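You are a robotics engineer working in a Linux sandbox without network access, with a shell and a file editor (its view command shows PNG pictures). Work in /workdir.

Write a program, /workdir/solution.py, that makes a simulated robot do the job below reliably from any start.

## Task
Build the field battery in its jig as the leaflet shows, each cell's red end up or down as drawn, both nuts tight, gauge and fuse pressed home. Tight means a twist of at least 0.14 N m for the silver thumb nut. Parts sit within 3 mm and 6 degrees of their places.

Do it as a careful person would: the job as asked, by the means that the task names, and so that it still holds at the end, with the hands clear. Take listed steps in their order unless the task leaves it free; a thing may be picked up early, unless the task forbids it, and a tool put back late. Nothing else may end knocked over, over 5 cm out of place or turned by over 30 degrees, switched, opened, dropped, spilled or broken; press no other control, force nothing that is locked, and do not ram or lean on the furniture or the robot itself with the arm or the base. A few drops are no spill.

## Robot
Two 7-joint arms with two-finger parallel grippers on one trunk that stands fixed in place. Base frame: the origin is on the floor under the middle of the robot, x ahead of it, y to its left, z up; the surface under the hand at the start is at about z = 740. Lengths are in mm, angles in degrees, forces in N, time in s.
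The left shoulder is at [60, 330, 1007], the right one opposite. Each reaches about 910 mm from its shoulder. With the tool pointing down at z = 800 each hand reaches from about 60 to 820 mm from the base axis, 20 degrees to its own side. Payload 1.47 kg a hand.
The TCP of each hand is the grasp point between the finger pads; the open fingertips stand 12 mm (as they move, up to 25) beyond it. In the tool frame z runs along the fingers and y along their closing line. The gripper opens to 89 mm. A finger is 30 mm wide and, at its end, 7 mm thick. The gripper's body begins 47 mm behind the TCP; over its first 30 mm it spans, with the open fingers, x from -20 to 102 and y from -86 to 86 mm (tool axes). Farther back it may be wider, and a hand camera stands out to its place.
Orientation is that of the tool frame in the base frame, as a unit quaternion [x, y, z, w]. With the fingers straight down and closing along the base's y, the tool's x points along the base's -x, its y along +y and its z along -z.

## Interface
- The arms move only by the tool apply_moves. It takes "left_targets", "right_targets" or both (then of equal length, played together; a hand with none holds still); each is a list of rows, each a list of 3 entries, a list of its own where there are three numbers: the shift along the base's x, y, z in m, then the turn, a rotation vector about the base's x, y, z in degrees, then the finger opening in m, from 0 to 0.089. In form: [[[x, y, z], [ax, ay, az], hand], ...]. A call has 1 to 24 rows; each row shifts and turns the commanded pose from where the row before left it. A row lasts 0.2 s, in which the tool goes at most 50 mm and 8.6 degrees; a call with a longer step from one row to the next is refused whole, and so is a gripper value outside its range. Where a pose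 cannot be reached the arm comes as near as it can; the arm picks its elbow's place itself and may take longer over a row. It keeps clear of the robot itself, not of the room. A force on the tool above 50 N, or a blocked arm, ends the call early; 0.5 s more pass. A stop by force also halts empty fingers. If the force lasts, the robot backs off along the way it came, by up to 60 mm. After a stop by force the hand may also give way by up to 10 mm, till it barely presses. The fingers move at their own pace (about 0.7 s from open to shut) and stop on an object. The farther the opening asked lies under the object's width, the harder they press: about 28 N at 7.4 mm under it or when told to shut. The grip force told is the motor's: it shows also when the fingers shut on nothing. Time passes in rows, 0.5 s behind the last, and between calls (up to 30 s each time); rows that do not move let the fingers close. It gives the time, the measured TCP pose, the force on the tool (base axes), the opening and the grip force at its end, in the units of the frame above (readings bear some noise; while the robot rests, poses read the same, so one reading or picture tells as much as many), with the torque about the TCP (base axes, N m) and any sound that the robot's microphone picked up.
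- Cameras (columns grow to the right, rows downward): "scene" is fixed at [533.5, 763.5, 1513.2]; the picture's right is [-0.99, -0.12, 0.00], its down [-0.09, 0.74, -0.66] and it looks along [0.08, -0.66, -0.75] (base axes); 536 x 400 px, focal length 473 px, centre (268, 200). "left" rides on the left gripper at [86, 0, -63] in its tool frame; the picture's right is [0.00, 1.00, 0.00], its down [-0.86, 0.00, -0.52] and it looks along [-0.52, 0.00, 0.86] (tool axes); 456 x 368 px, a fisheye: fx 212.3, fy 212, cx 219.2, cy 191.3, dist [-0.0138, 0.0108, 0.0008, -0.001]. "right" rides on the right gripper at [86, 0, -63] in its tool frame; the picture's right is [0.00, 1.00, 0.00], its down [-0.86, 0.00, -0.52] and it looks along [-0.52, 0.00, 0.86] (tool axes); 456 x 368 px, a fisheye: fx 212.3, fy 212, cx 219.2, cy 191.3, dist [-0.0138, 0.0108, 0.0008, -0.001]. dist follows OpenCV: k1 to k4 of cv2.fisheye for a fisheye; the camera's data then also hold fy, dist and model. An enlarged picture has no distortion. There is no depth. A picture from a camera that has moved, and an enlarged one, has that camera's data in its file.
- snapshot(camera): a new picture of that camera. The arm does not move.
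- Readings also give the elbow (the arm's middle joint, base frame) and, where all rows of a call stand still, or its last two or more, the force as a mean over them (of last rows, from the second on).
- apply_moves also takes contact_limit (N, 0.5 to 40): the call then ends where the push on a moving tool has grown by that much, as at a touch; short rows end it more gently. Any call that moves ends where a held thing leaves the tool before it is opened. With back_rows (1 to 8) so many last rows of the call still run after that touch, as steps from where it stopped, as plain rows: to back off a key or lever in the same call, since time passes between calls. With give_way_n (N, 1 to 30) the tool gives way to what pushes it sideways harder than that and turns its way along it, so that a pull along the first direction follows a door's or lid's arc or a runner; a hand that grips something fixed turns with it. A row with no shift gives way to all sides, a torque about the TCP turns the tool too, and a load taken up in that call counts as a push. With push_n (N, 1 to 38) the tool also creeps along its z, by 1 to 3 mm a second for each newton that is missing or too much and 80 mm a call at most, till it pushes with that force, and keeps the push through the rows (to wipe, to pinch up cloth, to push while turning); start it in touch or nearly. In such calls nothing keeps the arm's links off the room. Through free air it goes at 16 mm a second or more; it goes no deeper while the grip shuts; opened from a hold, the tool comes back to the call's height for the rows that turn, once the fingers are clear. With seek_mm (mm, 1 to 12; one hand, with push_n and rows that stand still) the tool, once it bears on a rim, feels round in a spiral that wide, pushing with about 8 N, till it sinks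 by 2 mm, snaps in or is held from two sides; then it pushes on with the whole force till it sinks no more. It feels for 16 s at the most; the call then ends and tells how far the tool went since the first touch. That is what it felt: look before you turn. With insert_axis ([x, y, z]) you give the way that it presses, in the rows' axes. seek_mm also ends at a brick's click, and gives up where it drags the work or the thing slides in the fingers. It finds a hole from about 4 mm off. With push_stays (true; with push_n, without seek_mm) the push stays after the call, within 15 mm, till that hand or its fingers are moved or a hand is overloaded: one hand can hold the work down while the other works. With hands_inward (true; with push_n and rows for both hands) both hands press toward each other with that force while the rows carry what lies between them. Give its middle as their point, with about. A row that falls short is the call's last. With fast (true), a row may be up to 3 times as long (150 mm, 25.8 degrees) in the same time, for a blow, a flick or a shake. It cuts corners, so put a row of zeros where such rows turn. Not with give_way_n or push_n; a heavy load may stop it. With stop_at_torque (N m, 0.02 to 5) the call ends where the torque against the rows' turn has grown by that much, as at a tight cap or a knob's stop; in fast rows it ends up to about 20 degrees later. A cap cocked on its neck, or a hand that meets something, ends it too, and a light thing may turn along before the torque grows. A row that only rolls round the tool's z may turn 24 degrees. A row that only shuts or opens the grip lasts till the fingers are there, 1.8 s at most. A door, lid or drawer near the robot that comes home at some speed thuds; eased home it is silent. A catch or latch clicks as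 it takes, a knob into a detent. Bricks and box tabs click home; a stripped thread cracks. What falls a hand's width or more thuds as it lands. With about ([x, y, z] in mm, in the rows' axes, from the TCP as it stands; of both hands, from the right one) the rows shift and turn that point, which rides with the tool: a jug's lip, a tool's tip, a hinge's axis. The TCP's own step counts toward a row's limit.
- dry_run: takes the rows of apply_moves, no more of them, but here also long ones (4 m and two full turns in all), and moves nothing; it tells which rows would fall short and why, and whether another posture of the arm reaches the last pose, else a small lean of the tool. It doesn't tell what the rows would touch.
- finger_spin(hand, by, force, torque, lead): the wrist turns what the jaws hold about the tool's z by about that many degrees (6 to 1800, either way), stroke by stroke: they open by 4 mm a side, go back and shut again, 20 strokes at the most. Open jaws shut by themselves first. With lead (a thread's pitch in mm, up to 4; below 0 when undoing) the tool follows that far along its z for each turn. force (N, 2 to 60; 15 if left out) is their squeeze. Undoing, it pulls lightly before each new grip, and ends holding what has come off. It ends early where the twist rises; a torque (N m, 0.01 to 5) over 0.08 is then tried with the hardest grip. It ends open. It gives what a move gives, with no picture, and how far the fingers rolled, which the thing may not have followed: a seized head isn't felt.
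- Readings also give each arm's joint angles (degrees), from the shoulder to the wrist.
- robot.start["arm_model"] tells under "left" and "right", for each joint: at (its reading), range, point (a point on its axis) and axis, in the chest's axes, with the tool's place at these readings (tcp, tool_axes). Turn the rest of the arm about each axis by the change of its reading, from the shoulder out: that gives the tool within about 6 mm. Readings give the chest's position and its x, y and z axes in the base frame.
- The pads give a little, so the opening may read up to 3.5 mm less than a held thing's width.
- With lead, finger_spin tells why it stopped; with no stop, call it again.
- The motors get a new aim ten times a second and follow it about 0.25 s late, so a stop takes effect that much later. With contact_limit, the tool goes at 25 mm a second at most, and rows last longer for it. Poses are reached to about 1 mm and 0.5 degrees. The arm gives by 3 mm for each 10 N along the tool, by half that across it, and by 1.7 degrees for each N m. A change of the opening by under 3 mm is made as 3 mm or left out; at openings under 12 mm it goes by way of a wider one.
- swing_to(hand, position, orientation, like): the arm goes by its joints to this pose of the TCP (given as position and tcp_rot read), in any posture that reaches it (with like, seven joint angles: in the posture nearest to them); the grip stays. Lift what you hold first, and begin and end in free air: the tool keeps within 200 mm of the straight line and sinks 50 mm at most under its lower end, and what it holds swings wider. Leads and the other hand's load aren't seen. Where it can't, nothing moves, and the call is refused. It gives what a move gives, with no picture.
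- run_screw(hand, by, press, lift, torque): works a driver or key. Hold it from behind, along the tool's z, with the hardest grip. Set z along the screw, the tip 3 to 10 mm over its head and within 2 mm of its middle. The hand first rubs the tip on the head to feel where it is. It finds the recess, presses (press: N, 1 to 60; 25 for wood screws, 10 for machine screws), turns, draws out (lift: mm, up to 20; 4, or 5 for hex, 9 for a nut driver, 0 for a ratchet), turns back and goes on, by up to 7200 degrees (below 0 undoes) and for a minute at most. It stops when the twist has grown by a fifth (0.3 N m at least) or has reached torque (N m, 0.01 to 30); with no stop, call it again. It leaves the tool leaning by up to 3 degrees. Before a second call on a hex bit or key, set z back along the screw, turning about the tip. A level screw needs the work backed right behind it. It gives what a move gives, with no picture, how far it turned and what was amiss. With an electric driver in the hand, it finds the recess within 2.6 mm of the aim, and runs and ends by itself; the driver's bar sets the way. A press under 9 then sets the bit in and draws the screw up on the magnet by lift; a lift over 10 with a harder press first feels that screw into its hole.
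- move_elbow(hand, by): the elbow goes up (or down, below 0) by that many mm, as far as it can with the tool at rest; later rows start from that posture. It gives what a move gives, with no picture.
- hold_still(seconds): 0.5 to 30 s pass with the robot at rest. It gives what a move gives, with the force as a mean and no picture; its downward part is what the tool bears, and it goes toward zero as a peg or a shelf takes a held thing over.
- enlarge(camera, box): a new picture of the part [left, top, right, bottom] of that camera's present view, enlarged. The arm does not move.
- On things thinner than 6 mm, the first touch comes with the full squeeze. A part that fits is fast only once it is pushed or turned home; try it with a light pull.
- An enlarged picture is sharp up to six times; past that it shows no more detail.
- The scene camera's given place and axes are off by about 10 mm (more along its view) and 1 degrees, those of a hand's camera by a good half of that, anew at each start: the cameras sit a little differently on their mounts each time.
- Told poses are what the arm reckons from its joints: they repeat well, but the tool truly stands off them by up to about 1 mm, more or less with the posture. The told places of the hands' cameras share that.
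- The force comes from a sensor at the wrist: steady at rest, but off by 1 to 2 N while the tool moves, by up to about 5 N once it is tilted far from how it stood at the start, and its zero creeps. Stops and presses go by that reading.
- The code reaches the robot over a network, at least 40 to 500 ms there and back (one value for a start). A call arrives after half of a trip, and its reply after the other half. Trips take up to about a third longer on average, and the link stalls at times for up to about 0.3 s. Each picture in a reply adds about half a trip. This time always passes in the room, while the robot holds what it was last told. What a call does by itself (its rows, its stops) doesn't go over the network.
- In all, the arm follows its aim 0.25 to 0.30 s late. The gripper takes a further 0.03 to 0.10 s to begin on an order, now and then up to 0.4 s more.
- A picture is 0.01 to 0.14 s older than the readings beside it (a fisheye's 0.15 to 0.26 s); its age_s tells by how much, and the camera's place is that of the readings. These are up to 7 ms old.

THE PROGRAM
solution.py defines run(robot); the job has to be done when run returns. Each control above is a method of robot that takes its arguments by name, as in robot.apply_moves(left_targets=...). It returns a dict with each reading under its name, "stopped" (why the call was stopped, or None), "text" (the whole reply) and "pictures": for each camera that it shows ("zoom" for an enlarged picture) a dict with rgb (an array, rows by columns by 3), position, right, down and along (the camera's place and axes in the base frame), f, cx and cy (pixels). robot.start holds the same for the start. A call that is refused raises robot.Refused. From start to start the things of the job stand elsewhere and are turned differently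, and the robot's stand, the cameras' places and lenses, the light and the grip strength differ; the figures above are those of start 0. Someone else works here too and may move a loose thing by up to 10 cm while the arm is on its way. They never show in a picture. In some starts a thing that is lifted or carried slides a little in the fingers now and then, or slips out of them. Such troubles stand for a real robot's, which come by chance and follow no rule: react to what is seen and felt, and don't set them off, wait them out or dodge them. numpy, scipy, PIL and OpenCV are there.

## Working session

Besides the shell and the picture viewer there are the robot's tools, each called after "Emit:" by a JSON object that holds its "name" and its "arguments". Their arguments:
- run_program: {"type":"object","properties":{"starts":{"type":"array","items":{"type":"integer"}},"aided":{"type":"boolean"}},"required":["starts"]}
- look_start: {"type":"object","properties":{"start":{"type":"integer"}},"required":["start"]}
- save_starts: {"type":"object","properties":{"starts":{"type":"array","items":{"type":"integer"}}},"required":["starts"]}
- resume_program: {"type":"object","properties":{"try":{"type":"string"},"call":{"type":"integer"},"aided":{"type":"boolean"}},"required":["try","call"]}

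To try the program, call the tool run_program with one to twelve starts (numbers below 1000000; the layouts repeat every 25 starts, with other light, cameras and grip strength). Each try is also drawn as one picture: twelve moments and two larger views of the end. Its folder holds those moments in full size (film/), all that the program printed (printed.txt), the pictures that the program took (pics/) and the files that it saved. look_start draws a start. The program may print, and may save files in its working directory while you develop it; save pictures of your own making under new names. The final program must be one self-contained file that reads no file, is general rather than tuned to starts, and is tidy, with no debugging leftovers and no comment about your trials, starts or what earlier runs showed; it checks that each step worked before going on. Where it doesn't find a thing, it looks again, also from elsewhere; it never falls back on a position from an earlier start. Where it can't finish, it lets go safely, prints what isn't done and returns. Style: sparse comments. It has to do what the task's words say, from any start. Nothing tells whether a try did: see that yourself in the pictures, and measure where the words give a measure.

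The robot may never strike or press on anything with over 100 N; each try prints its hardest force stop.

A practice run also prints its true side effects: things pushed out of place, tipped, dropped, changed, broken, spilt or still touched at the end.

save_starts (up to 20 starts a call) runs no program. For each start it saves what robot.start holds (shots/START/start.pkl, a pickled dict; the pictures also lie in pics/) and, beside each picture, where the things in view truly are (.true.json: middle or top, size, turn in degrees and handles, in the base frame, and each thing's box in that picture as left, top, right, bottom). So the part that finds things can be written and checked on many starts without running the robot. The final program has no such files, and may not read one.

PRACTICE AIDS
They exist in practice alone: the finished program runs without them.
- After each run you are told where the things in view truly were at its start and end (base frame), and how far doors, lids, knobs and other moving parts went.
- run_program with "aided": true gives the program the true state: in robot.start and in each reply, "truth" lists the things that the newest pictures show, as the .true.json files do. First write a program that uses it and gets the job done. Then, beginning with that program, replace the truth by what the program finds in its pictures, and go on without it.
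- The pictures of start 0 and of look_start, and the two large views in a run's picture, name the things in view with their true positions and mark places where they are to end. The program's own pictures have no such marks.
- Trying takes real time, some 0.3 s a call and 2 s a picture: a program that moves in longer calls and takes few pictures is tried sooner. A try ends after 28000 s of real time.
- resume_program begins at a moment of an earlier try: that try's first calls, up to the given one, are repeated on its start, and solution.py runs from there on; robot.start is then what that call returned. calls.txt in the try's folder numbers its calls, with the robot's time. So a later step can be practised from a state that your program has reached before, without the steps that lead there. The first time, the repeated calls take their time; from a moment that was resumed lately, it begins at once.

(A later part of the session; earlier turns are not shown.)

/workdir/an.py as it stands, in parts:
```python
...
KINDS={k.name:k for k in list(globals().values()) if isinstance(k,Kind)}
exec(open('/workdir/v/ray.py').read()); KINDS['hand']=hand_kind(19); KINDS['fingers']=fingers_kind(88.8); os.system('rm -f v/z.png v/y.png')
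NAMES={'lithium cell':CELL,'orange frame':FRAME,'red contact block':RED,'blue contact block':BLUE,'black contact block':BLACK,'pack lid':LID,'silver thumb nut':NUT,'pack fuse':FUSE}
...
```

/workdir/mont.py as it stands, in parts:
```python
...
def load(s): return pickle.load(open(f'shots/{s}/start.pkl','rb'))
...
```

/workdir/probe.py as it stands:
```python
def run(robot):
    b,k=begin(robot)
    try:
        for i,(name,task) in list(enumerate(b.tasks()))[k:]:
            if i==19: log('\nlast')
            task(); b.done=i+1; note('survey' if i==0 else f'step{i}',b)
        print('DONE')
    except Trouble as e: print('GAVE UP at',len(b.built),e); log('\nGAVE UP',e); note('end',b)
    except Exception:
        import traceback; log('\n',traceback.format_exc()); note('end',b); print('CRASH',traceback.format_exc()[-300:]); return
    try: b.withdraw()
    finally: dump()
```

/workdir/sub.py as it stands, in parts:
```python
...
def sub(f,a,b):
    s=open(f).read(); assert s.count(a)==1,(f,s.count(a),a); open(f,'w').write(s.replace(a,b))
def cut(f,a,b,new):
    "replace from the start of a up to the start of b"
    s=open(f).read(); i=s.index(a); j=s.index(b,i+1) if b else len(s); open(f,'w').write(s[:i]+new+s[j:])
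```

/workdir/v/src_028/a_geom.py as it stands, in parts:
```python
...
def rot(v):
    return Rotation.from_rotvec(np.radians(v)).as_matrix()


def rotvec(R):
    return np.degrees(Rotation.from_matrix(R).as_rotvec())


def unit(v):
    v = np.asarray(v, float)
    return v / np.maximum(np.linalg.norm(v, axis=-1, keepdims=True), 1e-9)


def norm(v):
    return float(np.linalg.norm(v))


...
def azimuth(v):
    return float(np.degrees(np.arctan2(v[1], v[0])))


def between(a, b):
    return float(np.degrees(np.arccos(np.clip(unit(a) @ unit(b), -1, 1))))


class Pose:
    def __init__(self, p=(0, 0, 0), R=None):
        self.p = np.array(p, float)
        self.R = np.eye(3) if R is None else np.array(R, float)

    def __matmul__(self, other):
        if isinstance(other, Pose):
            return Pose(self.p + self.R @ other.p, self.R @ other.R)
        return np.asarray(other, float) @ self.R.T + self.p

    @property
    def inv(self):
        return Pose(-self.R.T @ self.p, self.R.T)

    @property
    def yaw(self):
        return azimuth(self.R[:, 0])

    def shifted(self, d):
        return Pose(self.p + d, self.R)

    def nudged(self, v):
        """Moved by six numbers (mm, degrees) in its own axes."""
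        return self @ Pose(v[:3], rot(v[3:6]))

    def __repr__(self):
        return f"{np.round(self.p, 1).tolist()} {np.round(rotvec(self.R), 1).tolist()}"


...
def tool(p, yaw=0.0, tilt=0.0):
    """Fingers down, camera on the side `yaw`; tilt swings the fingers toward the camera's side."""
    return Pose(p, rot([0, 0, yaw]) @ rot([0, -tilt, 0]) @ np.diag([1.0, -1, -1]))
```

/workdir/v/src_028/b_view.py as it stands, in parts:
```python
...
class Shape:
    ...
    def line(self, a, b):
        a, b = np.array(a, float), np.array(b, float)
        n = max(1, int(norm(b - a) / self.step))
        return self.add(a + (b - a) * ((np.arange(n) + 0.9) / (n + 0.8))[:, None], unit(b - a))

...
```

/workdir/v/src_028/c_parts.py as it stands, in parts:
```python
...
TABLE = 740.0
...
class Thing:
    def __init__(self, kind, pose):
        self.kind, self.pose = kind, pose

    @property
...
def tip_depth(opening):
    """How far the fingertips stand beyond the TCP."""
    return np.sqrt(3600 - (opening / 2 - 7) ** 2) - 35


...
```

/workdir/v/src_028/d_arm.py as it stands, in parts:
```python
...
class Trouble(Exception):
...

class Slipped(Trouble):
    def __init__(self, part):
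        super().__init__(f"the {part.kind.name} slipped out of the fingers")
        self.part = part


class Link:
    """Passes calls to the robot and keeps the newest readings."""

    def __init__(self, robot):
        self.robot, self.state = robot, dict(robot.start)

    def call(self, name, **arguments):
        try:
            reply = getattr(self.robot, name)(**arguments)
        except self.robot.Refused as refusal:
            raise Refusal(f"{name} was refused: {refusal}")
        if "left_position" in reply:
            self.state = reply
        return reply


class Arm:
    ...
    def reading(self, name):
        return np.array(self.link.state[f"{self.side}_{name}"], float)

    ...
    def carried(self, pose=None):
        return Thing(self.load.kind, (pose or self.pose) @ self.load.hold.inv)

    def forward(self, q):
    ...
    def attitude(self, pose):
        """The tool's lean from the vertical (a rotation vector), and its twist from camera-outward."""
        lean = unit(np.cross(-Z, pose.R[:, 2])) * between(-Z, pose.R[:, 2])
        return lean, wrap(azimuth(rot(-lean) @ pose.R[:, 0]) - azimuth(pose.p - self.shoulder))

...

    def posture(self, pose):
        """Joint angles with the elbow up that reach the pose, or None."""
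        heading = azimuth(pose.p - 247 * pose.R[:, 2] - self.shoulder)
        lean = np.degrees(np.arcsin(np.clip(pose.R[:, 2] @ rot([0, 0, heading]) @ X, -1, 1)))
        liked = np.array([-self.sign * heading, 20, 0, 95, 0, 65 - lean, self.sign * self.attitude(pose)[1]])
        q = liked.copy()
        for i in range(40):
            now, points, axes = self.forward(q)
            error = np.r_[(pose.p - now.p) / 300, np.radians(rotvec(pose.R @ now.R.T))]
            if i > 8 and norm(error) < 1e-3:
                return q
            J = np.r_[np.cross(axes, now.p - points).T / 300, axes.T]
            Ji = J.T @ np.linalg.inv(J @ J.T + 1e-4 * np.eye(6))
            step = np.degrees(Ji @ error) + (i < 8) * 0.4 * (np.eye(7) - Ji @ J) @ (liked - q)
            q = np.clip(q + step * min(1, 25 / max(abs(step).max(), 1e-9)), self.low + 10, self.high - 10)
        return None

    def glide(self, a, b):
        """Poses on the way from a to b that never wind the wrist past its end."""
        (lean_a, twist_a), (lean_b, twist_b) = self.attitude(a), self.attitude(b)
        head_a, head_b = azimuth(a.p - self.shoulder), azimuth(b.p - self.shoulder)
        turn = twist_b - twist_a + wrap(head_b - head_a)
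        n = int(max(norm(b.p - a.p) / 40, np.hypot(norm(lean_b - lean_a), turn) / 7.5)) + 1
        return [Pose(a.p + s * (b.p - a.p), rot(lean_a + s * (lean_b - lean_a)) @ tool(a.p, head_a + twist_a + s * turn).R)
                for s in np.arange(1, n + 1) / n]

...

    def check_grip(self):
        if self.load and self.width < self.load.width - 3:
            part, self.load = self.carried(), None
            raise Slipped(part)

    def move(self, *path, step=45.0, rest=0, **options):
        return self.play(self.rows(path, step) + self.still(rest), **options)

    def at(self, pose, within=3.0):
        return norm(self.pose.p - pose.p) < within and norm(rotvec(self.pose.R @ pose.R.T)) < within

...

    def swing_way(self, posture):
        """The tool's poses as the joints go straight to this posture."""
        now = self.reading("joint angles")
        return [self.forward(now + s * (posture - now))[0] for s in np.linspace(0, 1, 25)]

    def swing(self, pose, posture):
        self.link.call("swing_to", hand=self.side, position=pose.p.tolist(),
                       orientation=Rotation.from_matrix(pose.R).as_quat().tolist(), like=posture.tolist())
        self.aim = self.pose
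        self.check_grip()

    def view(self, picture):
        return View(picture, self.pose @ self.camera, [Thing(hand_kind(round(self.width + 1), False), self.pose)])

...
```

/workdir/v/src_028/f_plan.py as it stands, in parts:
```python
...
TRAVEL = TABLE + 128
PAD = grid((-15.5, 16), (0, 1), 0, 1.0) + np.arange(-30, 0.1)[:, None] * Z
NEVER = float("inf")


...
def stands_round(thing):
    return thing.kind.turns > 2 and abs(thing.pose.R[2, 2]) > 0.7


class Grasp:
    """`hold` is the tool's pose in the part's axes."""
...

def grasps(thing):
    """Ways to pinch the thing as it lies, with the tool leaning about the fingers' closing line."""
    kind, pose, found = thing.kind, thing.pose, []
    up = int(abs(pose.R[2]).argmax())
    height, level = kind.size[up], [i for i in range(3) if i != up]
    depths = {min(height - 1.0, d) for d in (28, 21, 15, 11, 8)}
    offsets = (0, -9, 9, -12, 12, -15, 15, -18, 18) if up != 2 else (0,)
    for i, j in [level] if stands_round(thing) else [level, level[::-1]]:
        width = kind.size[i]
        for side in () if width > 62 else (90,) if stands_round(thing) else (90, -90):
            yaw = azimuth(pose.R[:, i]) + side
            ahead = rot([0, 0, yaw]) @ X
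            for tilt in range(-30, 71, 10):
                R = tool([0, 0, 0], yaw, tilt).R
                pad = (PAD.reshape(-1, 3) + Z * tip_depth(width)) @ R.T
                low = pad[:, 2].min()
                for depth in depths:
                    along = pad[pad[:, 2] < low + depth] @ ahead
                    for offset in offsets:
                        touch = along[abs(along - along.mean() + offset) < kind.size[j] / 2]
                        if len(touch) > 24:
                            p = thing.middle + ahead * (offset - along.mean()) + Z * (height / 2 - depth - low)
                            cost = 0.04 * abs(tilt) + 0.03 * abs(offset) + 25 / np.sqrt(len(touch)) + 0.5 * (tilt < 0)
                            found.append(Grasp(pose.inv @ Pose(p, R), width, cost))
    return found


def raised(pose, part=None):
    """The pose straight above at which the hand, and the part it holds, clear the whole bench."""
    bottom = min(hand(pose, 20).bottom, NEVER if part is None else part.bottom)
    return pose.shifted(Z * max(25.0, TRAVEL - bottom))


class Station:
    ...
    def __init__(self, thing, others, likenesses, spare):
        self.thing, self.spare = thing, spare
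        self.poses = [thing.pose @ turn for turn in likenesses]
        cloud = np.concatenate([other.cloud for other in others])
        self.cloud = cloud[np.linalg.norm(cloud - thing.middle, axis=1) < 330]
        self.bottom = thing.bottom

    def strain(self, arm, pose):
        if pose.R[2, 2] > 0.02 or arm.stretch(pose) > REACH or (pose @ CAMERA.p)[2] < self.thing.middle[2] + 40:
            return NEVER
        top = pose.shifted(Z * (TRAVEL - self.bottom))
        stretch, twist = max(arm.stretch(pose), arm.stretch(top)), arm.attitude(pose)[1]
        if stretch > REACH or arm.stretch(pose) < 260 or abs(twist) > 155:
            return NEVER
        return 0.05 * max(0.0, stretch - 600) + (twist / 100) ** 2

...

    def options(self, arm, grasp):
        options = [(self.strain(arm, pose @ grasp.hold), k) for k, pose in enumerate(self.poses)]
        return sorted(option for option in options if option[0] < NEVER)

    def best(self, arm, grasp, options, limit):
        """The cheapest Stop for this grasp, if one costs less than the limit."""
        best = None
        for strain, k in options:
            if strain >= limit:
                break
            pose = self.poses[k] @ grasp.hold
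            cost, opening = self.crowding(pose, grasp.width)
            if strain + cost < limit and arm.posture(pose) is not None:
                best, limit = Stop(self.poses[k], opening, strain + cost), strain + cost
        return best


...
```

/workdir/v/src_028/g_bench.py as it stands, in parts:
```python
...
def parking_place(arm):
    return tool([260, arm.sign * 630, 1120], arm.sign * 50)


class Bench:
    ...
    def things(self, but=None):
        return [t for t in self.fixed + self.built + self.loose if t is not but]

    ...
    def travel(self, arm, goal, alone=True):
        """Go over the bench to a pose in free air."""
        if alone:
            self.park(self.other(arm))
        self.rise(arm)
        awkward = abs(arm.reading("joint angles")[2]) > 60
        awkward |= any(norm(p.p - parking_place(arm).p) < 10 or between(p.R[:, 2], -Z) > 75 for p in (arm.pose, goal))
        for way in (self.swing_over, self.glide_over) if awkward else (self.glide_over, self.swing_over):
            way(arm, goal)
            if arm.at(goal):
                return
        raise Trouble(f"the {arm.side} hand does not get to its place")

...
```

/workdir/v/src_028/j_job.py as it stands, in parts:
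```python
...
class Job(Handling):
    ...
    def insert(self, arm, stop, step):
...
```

```bash
cd /workdir && python - <<'E'
import sys; sys.path.insert(0,'/workdir')
from sub import *
# ---- arm
cut(D,'    def posture(self, pose):','    def glide(','''    def wrist(self, q):
        return self.forward(q)[1][5]

    def solve(self, pose, liked):
        q = liked.copy()
        for i in range(40):
            now, points, axes = self.forward(q)
            error = np.r_[(pose.p - now.p) / 300, np.radians(rotvec(pose.R @ now.R.T))]
            if i > 8 and norm(error) < 1e-3:
                return q
            J = np.r_[np.cross(axes, now.p - points).T / 300, axes.T]
            Ji = J.T @ np.linalg.inv(J @ J.T + 1e-4 * np.eye(6))
            step = np.degrees(Ji @ error) + (i < 8) * 0.4 * (np.eye(7) - Ji @ J) @ (liked - q)
            q = np.clip(q + step * min(1, 25 / max(abs(step).max(), 1e-9)), self.low + 10, self.high - 10)
        return None

    def posture(self, pose):
        """Joint angles that reach the pose with the elbow up and the wrist above the fingers, or None."""
        heading = azimuth(pose.p - 247 * pose.R[:, 2] - self.shoulder)
        lean = np.degrees(np.arcsin(np.clip(pose.R[:, 2] @ rot([0, 0, heading]) @ X, -1, 1)))
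        twist = self.sign * self.attitude(pose)[1]
        for roll, bend in ((0, 65 - lean), (-120, 70), (120, 70))[:3 if is_level(pose) else 1]:
            q = self.solve(pose, np.array([-self.sign * heading, 20, 0, 95, roll, bend, twist - roll]))
            if q is not None and self.wrist(q)[2] > pose.p[2]:
                return q
        return None

''')
sub(D,'''class Link:''','''def is_level(pose):
    """Whether the tool points nearly sideways."""
    return between(pose.R[:, 2], -Z) > 75


class Link:''')
cut(D,'    def swing_way(','    def view(','''    def swing_way(self, posture):
        """The tool's poses as the joints go straight to this posture."""
        return [self.forward(q)[0] for q in np.linspace(self.joints, posture, 25)]

    def swing(self, pose, posture):
        stages = np.linspace(self.joints, posture, int(abs(posture - self.joints).max() / 150) + 2)[1:-1]
        for goal, q in [(self.forward(q)[0], q) for q in stages] + [(pose, posture)]:
            self.link.call("swing_to", hand=self.side, position=goal.p.tolist(),
                           orientation=Rotation.from_matrix(goal.R).as_quat().tolist(), like=q.tolist())
            self.aim = self.pose
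            self.check_grip()

''')
sub(D,'''    @property
    def width(self):''','''    @property
    def joints(self):
        return self.reading("joint angles")

    @property
    def width(self):''')
cut(D,'    def check_grip(self):','    def move(','''    def check_grip(self):
        if self.load:
            part, before = self.carried(), self.load.last_held
            self.load.last_held = part.middle
            if self.width < self.load.width - 3:
                self.load = None
                raise Astray(f"the {part.kind.name} slipped out of the fingers", part.kind, [part.middle, before])

''')
cut(D,'class Slipped(Trouble):','def is_level','''class Astray(Trouble):
    """A part is not where it should be; `places` are where to look for it."""

    def __init__(self, message, kind, places):
        super().__init__(message)
        self.kind, self.places = kind, places


''')
# ---- parts
sub(P,'''    def __init__(self, kind, pose):
        self.kind, self.pose = kind, pose
''','''    """`propped` if it has come to rest on or against other things."""

    def __init__(self, kind, pose, propped=False):
        self.kind, self.pose, self.propped = kind, pose, propped
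''')
sub(P,'''    @property
    def cloud(self):''','''    @property
    def levelled(self):
        """Its pose, turned about its middle so that the axis nearest to the vertical stands upright."""
        up = self.pose.R[:, abs(self.pose.R[2]).argmax()]
        up = up * np.sign(up[2])
        return Pose(self.middle, rot(unit(np.cross(up, Z)) * between(up, Z))) @ Pose(-self.middle) @ self.pose

    @property
    def cloud(self):''')
# ---- planner
cut(F,'def grasps(thing):','def raised(','''def grasps(thing):
    """Ways to pinch the thing as it lies, with the tool leaning about the fingers' closing line."""
    kind, pose, found = thing.kind, thing.levelled, []
    up = int(abs(pose.R[2]).argmax())
    height, level = kind.size[up], [i for i in range(3) if i != up]
    depths = {min(height - 1.0, d) for d in (28, 21, 15, 11, 8)}
    offsets = (0, -9, 9, -12, 12, -15, 15, -18, 18) if up != 2 else (0,)
    for i, j in [level] if stands_round(thing) else [level, level[::-1]]:
        width = kind.size[i]
        bulge = height / 2 + 1 if kind.turns > 2 and j == 2 else 0
        for side in () if width > 66 else (90,) if stands_round(thing) else (90, -90):
            yaw = azimuth(pose.R[:, i]) + side
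            ahead = rot([0, 0, yaw]) @ X
            for tilt in TILTS:
                R = tool([0, 0, 0], yaw, tilt).R
                pad = (PAD.reshape(-1, 3) + Z * tip_depth(width)) @ R.T
                low = pad[:, 2].min()
                for depth in depths:
                    along = pad[pad[:, 2] < low + depth - bulge] @ ahead
                    for offset in offsets if len(along) else ():
                        touch = along[abs(along - along.mean() + offset) < kind.size[j] / 2]
                        if len(touch) > 24:
                            p = thing.middle + ahead * (offset - along.mean()) + Z * (height / 2 - depth - low)
                            cost = 0.04 * abs(tilt) + 0.03 * abs(offset) + 25 / np.sqrt(len(touch)) + 0.5 * (tilt < 0)
                            found.append(Grasp(pose.inv @ Pose(p, R), width, cost))
    return found


''')
sub(F,'NEVER = float("inf")\n','TILTS = (-30, -20, -10, -5, 0, 5, 10, 15, 20, 30, 40, 45, 50, 60, 70)\nNEVER = float("inf")\n')
sub(F,'axis=1) < 330]','axis=1) < 380]')
sub(F,'''        top = pose.shifted(Z * (TRAVEL - self.bottom))
''','''        if is_level(pose) and pose.p[2] < TABLE + 100:
            return NEVER
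        top = pose.shifted(Z * (TRAVEL - self.bottom))
''')
sub(F,'''    def options(self, arm, grasp):''','''    def admits_arm(self, arm, pose):
        """Whether the arm gets to the pose with its wrist clear of the bench."""
        posture = arm.posture(pose)
        if posture is None:
            return False
        wrist = arm.wrist(posture)
        return wrist[2] > TABLE + 95 and np.linalg.norm(self.cloud - wrist, axis=1).min(initial=NEVER) > 75

    def options(self, arm, grasp):''')
sub(F,'if strain + cost < limit and arm.posture(pose) is not None:','if strain + cost < limit and self.admits_arm(arm, pose):')
# ---- bench
cut(G,'''        awkward = abs(arm.reading(''','''        raise Trouble(f"the {arm.side} hand does not get''','''        awkward = any(norm(p.p - parking_place(arm).p) < 10 or is_level(p) for p in (arm.pose, goal)) or abs(arm.joints[2]) > 60
        for way in (self.swing_over, self.glide_over) if awkward and not arm.at(goal, 20) else (self.glide_over, self.swing_over):
            way(arm, goal)
            if arm.at(goal) and arm.wrist(arm.joints)[2] > goal.p[2] - 15:
                return
''')
E
cat src/a_geom.py | sed -n 1,79p; sed -n 125,208p src/b_view.py
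```

```text
from contextlib import suppress
from copy import copy
from functools import cache, cached_property, partial

import cv2
import numpy as np
from scipy.spatial.transform import Rotation

X, Y, Z = np.eye(3)


# ---------------------------------------------------------------- geometry

def rot(v):
    return Rotation.from_rotvec(np.radians(v)).as_matrix()


def rotvec(R):
    return np.degrees(Rotation.from_matrix(R).as_rotvec())


def unit(v):
    v = np.asarray(v, float)
    return v / np.maximum(np.linalg.norm(v, axis=-1, keepdims=True), 1e-9)


def norm(v):
    return float(np.linalg.norm(v))


def wrap(angle, period=360):
    return (angle + period / 2) % period - period / 2


def azimuth(v):
    return float(np.degrees(np.arctan2(v[1], v[0])))


def between(a, b):
    return float(np.degrees(np.arccos(np.clip(unit(a) @ unit(b), -1, 1))))


class Pose:
    def __init__(self, p=(0, 0, 0), R=None):
        self.p = np.array(p, float)
        self.R = np.eye(3) if R is None else np.array(R, float)

    def __matmul__(self, other):
        if isinstance(other, Pose):
            return Pose(self.p + self.R @ other.p, self.R @ other.R)
        return np.asarray(other, float) @ self.R.T + self.p

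    @property
    def inv(self):
        return Pose(-self.R.T @ self.p, self.R.T)

    @property
    def yaw(self):
        return azimuth(self.R[:, 0])

    def shifted(self, d):
        return Pose(self.p + d, self.R)

    def nudged(self, v):
        """Moved by six numbers (mm, degrees) in its own axes."""
        return self @ Pose(v[:3], rot(v[3:6]))

    def __repr__(self):
        return f"{np.round(self.p, 1).tolist()} {np.round(rotvec(self.R), 1).tolist()}"


def flat(x, y, z, yaw=0.0):
    return Pose([x, y, z], rot([0, 0, yaw]))


def tool(p, yaw=0.0, tilt=0.0):
    """Fingers down, camera on the side `yaw`; tilt swings the fingers toward the camera's side."""
    return Pose(p, rot([0, 0, yaw]) @ rot([0, -tilt, 0]) @ np.diag([1.0, -1, -1]))

        if sides:
            self.barrels.append((x, y, r, z0, z1))
        return self

    def edges(self, eye):
        """Edge points and tangents, with the outlines of round parts as seen from `eye`."""
        P, T = [self.points], [self.tangents]
        for x, y, r, z0, z1 in self.barrels:
            d = eye[:2] - [x, y]
            n = max(1, int((z1 - z0) / self.step))
            z = z0 + (z1 - z0) * (np.arange(n) + 0.9) / (n + 0.8)
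            for sign in (-1, 1):
                a = np.arctan2(d[1], d[0]) + sign * np.arccos(min(1.0, r / max(norm(d), 1e-6)))
                P.append(np.c_[x + r * np.cos(a) + 0 * z, y + r * np.sin(a) + 0 * z, z])
                T.append(np.tile(Z, (n, 1)))
        return np.concatenate(P), np.concatenate(T)

    @cached_property
    def solids(self):
        """Points spread over each solid part."""
        def span(a, b):
            return np.linspace(a, b, int((b - a) / max(5.0, 1.5 * self.step)) + 2)

        parts = [np.stack(np.meshgrid(*map(span, lo, hi)), -1).reshape(-1, 3) for lo, hi in self.boxes]
        for x, y, r, z0, z1, _ in self.tubes:
            a, z = np.meshgrid(np.arange(16) * np.pi / 8, span(z0, z1))
            parts.append(np.stack([x + r * np.cos(a), y + r * np.sin(a), z], -1).reshape(-1, 3))
        return parts

    def hides(self, P, eye, shrink=0.15):
        d = eye - P
        d = np.where(abs(d) < 1e-6, 1e-6, d)
        hidden = np.zeros(len(P), bool)
        for lo, hi in self.boxes:
            a, b = (np.array(lo) + shrink - P) / d, (np.array(hi) - shrink - P) / d
            hidden |= np.minimum(a, b).max(1).clip(0) < np.maximum(a, b).min(1).clip(None, 1)
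        for x, y, r, z0, z1, bore in self.tubes:
            a, b = (z0 + shrink - P[:, 2]) / d[:, 2], (z1 - shrink - P[:, 2]) / d[:, 2]
            t0, t1 = np.minimum(a, b).clip(0), np.maximum(a, b).clip(None, 1)
            o, e = P[:, :2] - [x, y], d[:, :2]
            tn = np.clip(-(o * e).sum(1) / (e * e).sum(1), t0, np.maximum(t0, t1))
            near, r0, r1 = (np.linalg.norm(o + e * t[:, None], axis=1) for t in (tn, t0, t1))
            hidden |= (t0 < t1) & (near < r - shrink) & (np.maximum(r0, r1) > bore + shrink * (bore > 0))
        return hidden


def visible_edges(view, thing, covers=()):
    """The thing's edge points that the view can see, with their pixels and picture normals."""
    cam, shape, pose = view.pose, thing.kind.shape, thing.pose
    eye = pose.inv @ cam.p
    P, T = shape.edges(eye)
    world = pose @ P
    uv = view.project(world)
    along = view.project(pose @ (P + 0.1 * T)) - uv
    length = np.linalg.norm(along, axis=1)
    depth = (cam.inv @ world)[:, 2]
    ok = view.inside(uv, 3) & (depth > 20) & (length > 0.012 * view.f[0] / np.linalg.norm(world - cam.p, axis=1))
    ok[ok] = ~shape.hides(P[ok], eye)
    ok[ok] = view.unhidden(world[ok], [c for c in covers if c is not thing])
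    along = unit(along[ok])
    return P[ok], uv[ok], np.c_[-along[:, 1], along[:, 0]]


def edge_profile(view, uv, normal, reach):
    """Edge strength along each normal, in half pixels from -reach to reach."""
    s = np.arange(-2 * reach - 2, 2 * reach + 3) / 2
    side = np.c_[normal[:, 1], -normal[:, 0]]
    line = uv[:, None] + normal[:, None] * s[:, None]
    tone = sum(view.sample(view.tone, line + k * side[:, None]) for k in (-1.5, 0, 1.5)) / 3
    return s[1:-1], np.linalg.norm(tone[:, 2:] - tone[:, :-2], axis=-1)


def match_edges(view, uv, normal, reach, least=0.02):
    """Offset of the likeliest edge from each pixel, and a weight (0 where there is none)."""
    s, g = edge_profile(view, uv, normal, reach)
    mid = g[:, 1:-1]
    peak = (mid >= g[:, :-2]) & (mid > g[:, 2:]) & (mid > least)
    merit = np.where(peak, np.sqrt(mid) * np.exp(-0.5 * (s[1:-1] / (0.6 * reach)) ** 2), 0)
    k, i = merit.argmax(1), np.arange(len(uv))
    a, b, c = g[i, k], g[i, k + 1], g[i, k + 2]
    offset = s[k + 1] + 0.25 * (a - c) / np.minimum(a - 2 * b + c, -1e-6)
    found = merit[i, k] > 0
    return np.where(found, offset, 0), np.where(found, np.minimum(1, b / 0.1), 0)
```

```bash
cd /workdir && wc -l src/*.py hook.py probe.py && cat src/a_geom.py src/b_view.py
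```

```text
   79 src/a_geom.py
  208 src/b_view.py
  188 src/c_parts.py
  242 src/d_arm.py
  295 src/e_find.py
  204 src/f_plan.py
  218 src/g_bench.py
  179 src/h_hand.py
  113 src/i_nuts.py
  263 src/j_job.py
   58 hook.py
   12 probe.py
 2059 total
from contextlib import suppress
from copy import copy
from functools import cache, cached_property, partial

import cv2
import numpy as np
from scipy.spatial.transform import Rotation

X, Y, Z = np.eye(3)


# ---------------------------------------------------------------- geometry

def rot(v):
    return Rotation.from_rotvec(np.radians(v)).as_matrix()


def rotvec(R):
    return np.degrees(Rotation.from_matrix(R).as_rotvec())


def unit(v):
    v = np.asarray(v, float)
    return v / np.maximum(np.linalg.norm(v, axis=-1, keepdims=True), 1e-9)


def norm(v):
    return float(np.linalg.norm(v))


def wrap(angle, period=360):
    return (angle + period / 2) % period - period / 2


def azimuth(v):
    return float(np.degrees(np.arctan2(v[1], v[0])))


def between(a, b):
    return float(np.degrees(np.arccos(np.clip(unit(a) @ unit(b), -1, 1))))


class Pose:
    def __init__(self, p=(0, 0, 0), R=None):
        self.p = np.array(p, float)
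        self.R = np.eye(3) if R is None else np.array(R, float)

    def __matmul__(self, other):
        if isinstance(other, Pose):
            return Pose(self.p + self.R @ other.p, self.R @ other.R)
        return np.asarray(other, float) @ self.R.T + self.p

    @property
    def inv(self):
        return Pose(-self.R.T @ self.p, self.R.T)

    @property
    def yaw(self):
        return azimuth(self.R[:, 0])

    def shifted(self, d):
        return Pose(self.p + d, self.R)

    def nudged(self, v):
        """Moved by six numbers (mm, degrees) in its own axes."""
        return self @ Pose(v[:3], rot(v[3:6]))

    def __repr__(self):
        return f"{np.round(self.p, 1).tolist()} {np.round(rotvec(self.R), 1).tolist()}"


def flat(x, y, z, yaw=0.0):
    return Pose([x, y, z], rot([0, 0, yaw]))


def tool(p, yaw=0.0, tilt=0.0):
    """Fingers down, camera on the side `yaw`; tilt swings the fingers toward the camera's side."""
    return Pose(p, rot([0, 0, yaw]) @ rot([0, -tilt, 0]) @ np.diag([1.0, -1, -1]))


# ---------------------------------------------------------------- pictures

HUES = {"red": (0, 11, 0.5), "orange": (21, 8, 0.55), "yellow": (49, 9, 0.5), "green": (130, 24, 0.22),
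        "teal": (175, 16, 0.3), "blue": (220, 16, 0.3), "pink": (347, 10, 0.22)}


class View:
    """A picture, the pose of its camera, and the fingers that hide a part of it."""

    def __init__(self, pic, pose, fingers):
        self.rgb, self.pose, self.fingers = pic["rgb"], pose, fingers
        self.f = np.array([pic["f"], pic.get("fy", pic["f"])], float)
        self.c = np.array([pic["cx"], pic["cy"]], float) - 0.5
        self.dist = pic["dist"] if pic.get("model") == "fisheye" else None
        self.grey = np.full(3, 110.0)

    @cached_property
    def tone(self):
        return cv2.GaussianBlur(np.log(self.rgb.astype(np.float32) + 25), (0, 0), 0.7)

    @cached_property
    def colours(self):
        """How well each pixel fits each colour (0 to 1), judged against the table's grey."""
        rgb = cv2.GaussianBlur(self.rgb.astype(np.float32), (0, 0), 0.8) / self.grey.astype(np.float32)
        hue, sat, val = cv2.split(cv2.cvtColor(rgb, cv2.COLOR_RGB2HSV))

        def above(x, a, b):
            return np.clip((x - a) / (b - a), 0, 1).astype(np.float32)

        maps = {name: above(abs(wrap(hue - h)), spread + 4, spread - 2) * above(sat, s - 0.06, s + 0.06) * above(val, 0.12, 0.22)
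                for name, (h, spread, s) in HUES.items()}
        maps["cell"] = np.maximum(maps["red"], maps["teal"])
        maps["grey"] = above(sat, 0.3, 0.15)
        maps["black"] = above(val, 1.3, 0.4) * above(sat * val, 0.25, 0.15)
        maps["bright"] = above(val, 1.0, 1.5) * above(sat, 0.35, 0.2)
        return maps

    def bend(self, th):
        return 1 + sum(k * th ** (2 * i + 2) for i, k in enumerate(self.dist))

    def project(self, points):
        q = self.pose.inv @ points
        if self.dist is None:
            return self.c + self.f * q[..., :2] / np.maximum(q[..., 2:], 1e-3)
        r = np.maximum(np.linalg.norm(q[..., :2], axis=-1, keepdims=True), 1e-9)
        th = np.arctan2(r, q[..., 2:])
        return self.c + self.f * q[..., :2] * th * self.bend(th) / r

    def inside(self, uv, margin=2):
        h, w = self.rgb.shape[:2]
        return np.all((uv >= margin) & (uv <= np.array([w, h]) - 1 - margin), -1)

    def unhidden(self, points, covers=()):
        eye, free = self.pose.p, np.ones(len(points), bool)
        for cover in [*covers, *self.fingers]:
            if free.any():
                back = cover.pose.inv
                free[free] = ~cover.kind.shape.hides(back @ points[free], back @ eye)
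        return free

    def uncovered(self, covers):
        """A map that is 0 where the covers or the fingers fill the picture."""
        free = np.ones(self.rgb.shape[:2], np.uint8)
        for cover in [*covers, *self.fingers]:
            for solid in cover.kind.shape.solids:
                points = cover.pose @ solid
                points = points[(self.pose.inv @ points)[:, 2] > 15]
                if len(points) > 2:
                    cv2.fillConvexPoly(free, cv2.convexHull(self.project(points).clip(-9999, 9999).astype(np.int32)), 0)
        return free

    def sample(self, image, uv):
        uv = np.asarray(uv, np.float32)
        n = uv.size // 2
        grid = np.resize(uv.reshape(-1, 2), (n // 1024 + 1, 1024, 2))
        out = cv2.remap(image, grid, None, cv2.INTER_LINEAR, borderMode=cv2.BORDER_REPLICATE)
        return out.reshape((-1,) + image.shape[2:])[:n].reshape(uv.shape[:-1] + image.shape[2:])


class Shape:
    """Edges to look for, and the boxes and upright tubes that hide them."""

    def __init__(self, step=2.0):
        self.step = step
        self.points, self.tangents = np.zeros((0, 3)), np.zeros((0, 3))
        self.boxes, self.tubes, self.barrels = [], [], []

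    def add(self, points, tangents):
        self.points = np.r_[self.points, points]
        self.tangents = np.r_[self.tangents, np.broadcast_to(tangents, np.shape(points))]
        return self

    def line(self, a, b):
        a, b = np.array(a, float), np.array(b, float)
        n = max(1, int(norm(b - a) / self.step))
        return self.add(a + (b - a) * ((np.arange(n) + 0.9) / (n + 0.8))[:, None], unit(b - a))

    def rect(self, x, y, z, lx, ly):
        c = [[x + i * lx / 2, y + j * ly / 2, z] for i, j in ((1, 1), (-1, 1), (-1, -1), (1, -1))]
        for k in range(4):
            self.line(c[k - 1], c[k])
        return self

    def circle(self, x, y, z, r):
        n = max(12, int(2 * np.pi * r / self.step))
        a = np.arange(n) * 2 * np.pi / n
        return self.add(np.c_[x + r * np.cos(a), y + r * np.sin(a), z + 0 * a], np.c_[-np.sin(a), np.cos(a), 0 * a])

    def solid(self, x, y, lx, ly, z0, z1):
        self.boxes.append(([x - lx / 2, y - ly / 2, z0], [x + lx / 2, y + ly / 2, z1]))
        return self

    def box(self, x, y, lx, ly, z0, z1, foot=True):
        self.rect(x, y, z1, lx, ly).solid(x, y, lx, ly, z0, z1)
        if foot:
            self.rect(x, y, z0, lx, ly)
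        for i in (-0.5, 0.5):
            for j in (-0.5, 0.5):
                self.line([x + i * lx, y + j * ly, z0], [x + i * lx, y + j * ly, z1])
        return self

    def tube(self, x, y, r, z0, z1, bore=0.0, sides=True):
        self.tubes.append((x, y, r, z0, z1, bore))
        if sides:
            self.barrels.append((x, y, r, z0, z1))
        return self

    def edges(self, eye):
        """Edge points and tangents, with the outlines of round parts as seen from `eye`."""
        P, T = [self.points], [self.tangents]
        for x, y, r, z0, z1 in self.barrels:
            d = eye[:2] - [x, y]
            n = max(1, int((z1 - z0) / self.step))
            z = z0 + (z1 - z0) * (np.arange(n) + 0.9) / (n + 0.8)
            for sign in (-1, 1):
                a = np.arctan2(d[1], d[0]) + sign * np.arccos(min(1.0, r / max(norm(d), 1e-6)))
                P.append(np.c_[x + r * np.cos(a) + 0 * z, y + r * np.sin(a) + 0 * z, z])
                T.append(np.tile(Z, (n, 1)))
        return np.concatenate(P), np.concatenate(T)

    @cached_property
    def solids(self):
        """Points spread over each solid part."""
        def span(a, b):
            return np.linspace(a, b, int((b - a) / max(5.0, 1.5 * self.step)) + 2)

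        parts = [np.stack(np.meshgrid(*map(span, lo, hi)), -1).reshape(-1, 3) for lo, hi in self.boxes]
        for x, y, r, z0, z1, _ in self.tubes:
            a, z = np.meshgrid(np.arange(16) * np.pi / 8, span(z0, z1))
            parts.append(np.stack([x + r * np.cos(a), y + r * np.sin(a), z], -1).reshape(-1, 3))
        return parts

    def hides(self, P, eye, shrink=0.15):
        d = eye - P
        d = np.where(abs(d) < 1e-6, 1e-6, d)
        hidden = np.zeros(len(P), bool)
        for lo, hi in self.boxes:
            a, b = (np.array(lo) + shrink - P) / d, (np.array(hi) - shrink - P) / d
            hidden |= np.minimum(a, b).max(1).clip(0) < np.maximum(a, b).min(1).clip(None, 1)
        for x, y, r, z0, z1, bore in self.tubes:
            a, b = (z0 + shrink - P[:, 2]) / d[:, 2], (z1 - shrink - P[:, 2]) / d[:, 2]
            t0, t1 = np.minimum(a, b).clip(0), np.maximum(a, b).clip(None, 1)
            o, e = P[:, :2] - [x, y], d[:, :2]
            tn = np.clip(-(o * e).sum(1) / (e * e).sum(1), t0, np.maximum(t0, t1))
            near, r0, r1 = (np.linalg.norm(o + e * t[:, None], axis=1) for t in (tn, t0, t1))
            hidden |= (t0 < t1) & (near < r - shrink) & (np.maximum(r0, r1) > bore + shrink * (bore > 0))
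        return hidden


def visible_edges(view, thing, covers=()):
    """The thing's edge points that the view can see, with their pixels and picture normals."""
    cam, shape, pose = view.pose, thing.kind.shape, thing.pose
    eye = pose.inv @ cam.p
    P, T = shape.edges(eye)
    world = pose @ P
    uv = view.project(world)
    along = view.project(pose @ (P + 0.1 * T)) - uv
    length = np.linalg.norm(along, axis=1)
    depth = (cam.inv @ world)[:, 2]
    ok = view.inside(uv, 3) & (depth > 20) & (length > 0.012 * view.f[0] / np.linalg.norm(world - cam.p, axis=1))
    ok[ok] = ~shape.hides(P[ok], eye)
    ok[ok] = view.unhidden(world[ok], [c for c in covers if c is not thing])
    along = unit(along[ok])
    return P[ok], uv[ok], np.c_[-along[:, 1], along[:, 0]]


def edge_profile(view, uv, normal, reach):
    """Edge strength along each normal, in half pixels from -reach to reach."""
    s = np.arange(-2 * reach - 2, 2 * reach + 3) / 2
    side = np.c_[normal[:, 1], -normal[:, 0]]
    line = uv[:, None] + normal[:, None] * s[:, None]
    tone = sum(view.sample(view.tone, line + k * side[:, None]) for k in (-1.5, 0, 1.5)) / 3
    return s[1:-1], np.linalg.norm(tone[:, 2:] - tone[:, :-2], axis=-1)


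def match_edges(view, uv, normal, reach, least=0.02):
    """Offset of the likeliest edge from each pixel, and a weight (0 where there is none)."""
    s, g = edge_profile(view, uv, normal, reach)
    mid = g[:, 1:-1]
    peak = (mid >= g[:, :-2]) & (mid > g[:, 2:]) & (mid > least)
    merit = np.where(peak, np.sqrt(mid) * np.exp(-0.5 * (s[1:-1] / (0.6 * reach)) ** 2), 0)
    k, i = merit.argmax(1), np.arange(len(uv))
    a, b, c = g[i, k], g[i, k + 1], g[i, k + 2]
    offset = s[k + 1] + 0.25 * (a - c) / np.minimum(a - 2 * b + c, -1e-6)
    found = merit[i, k] > 0
    return np.where(found, offset, 0), np.where(found, np.minimum(1, b / 0.1), 0)
```

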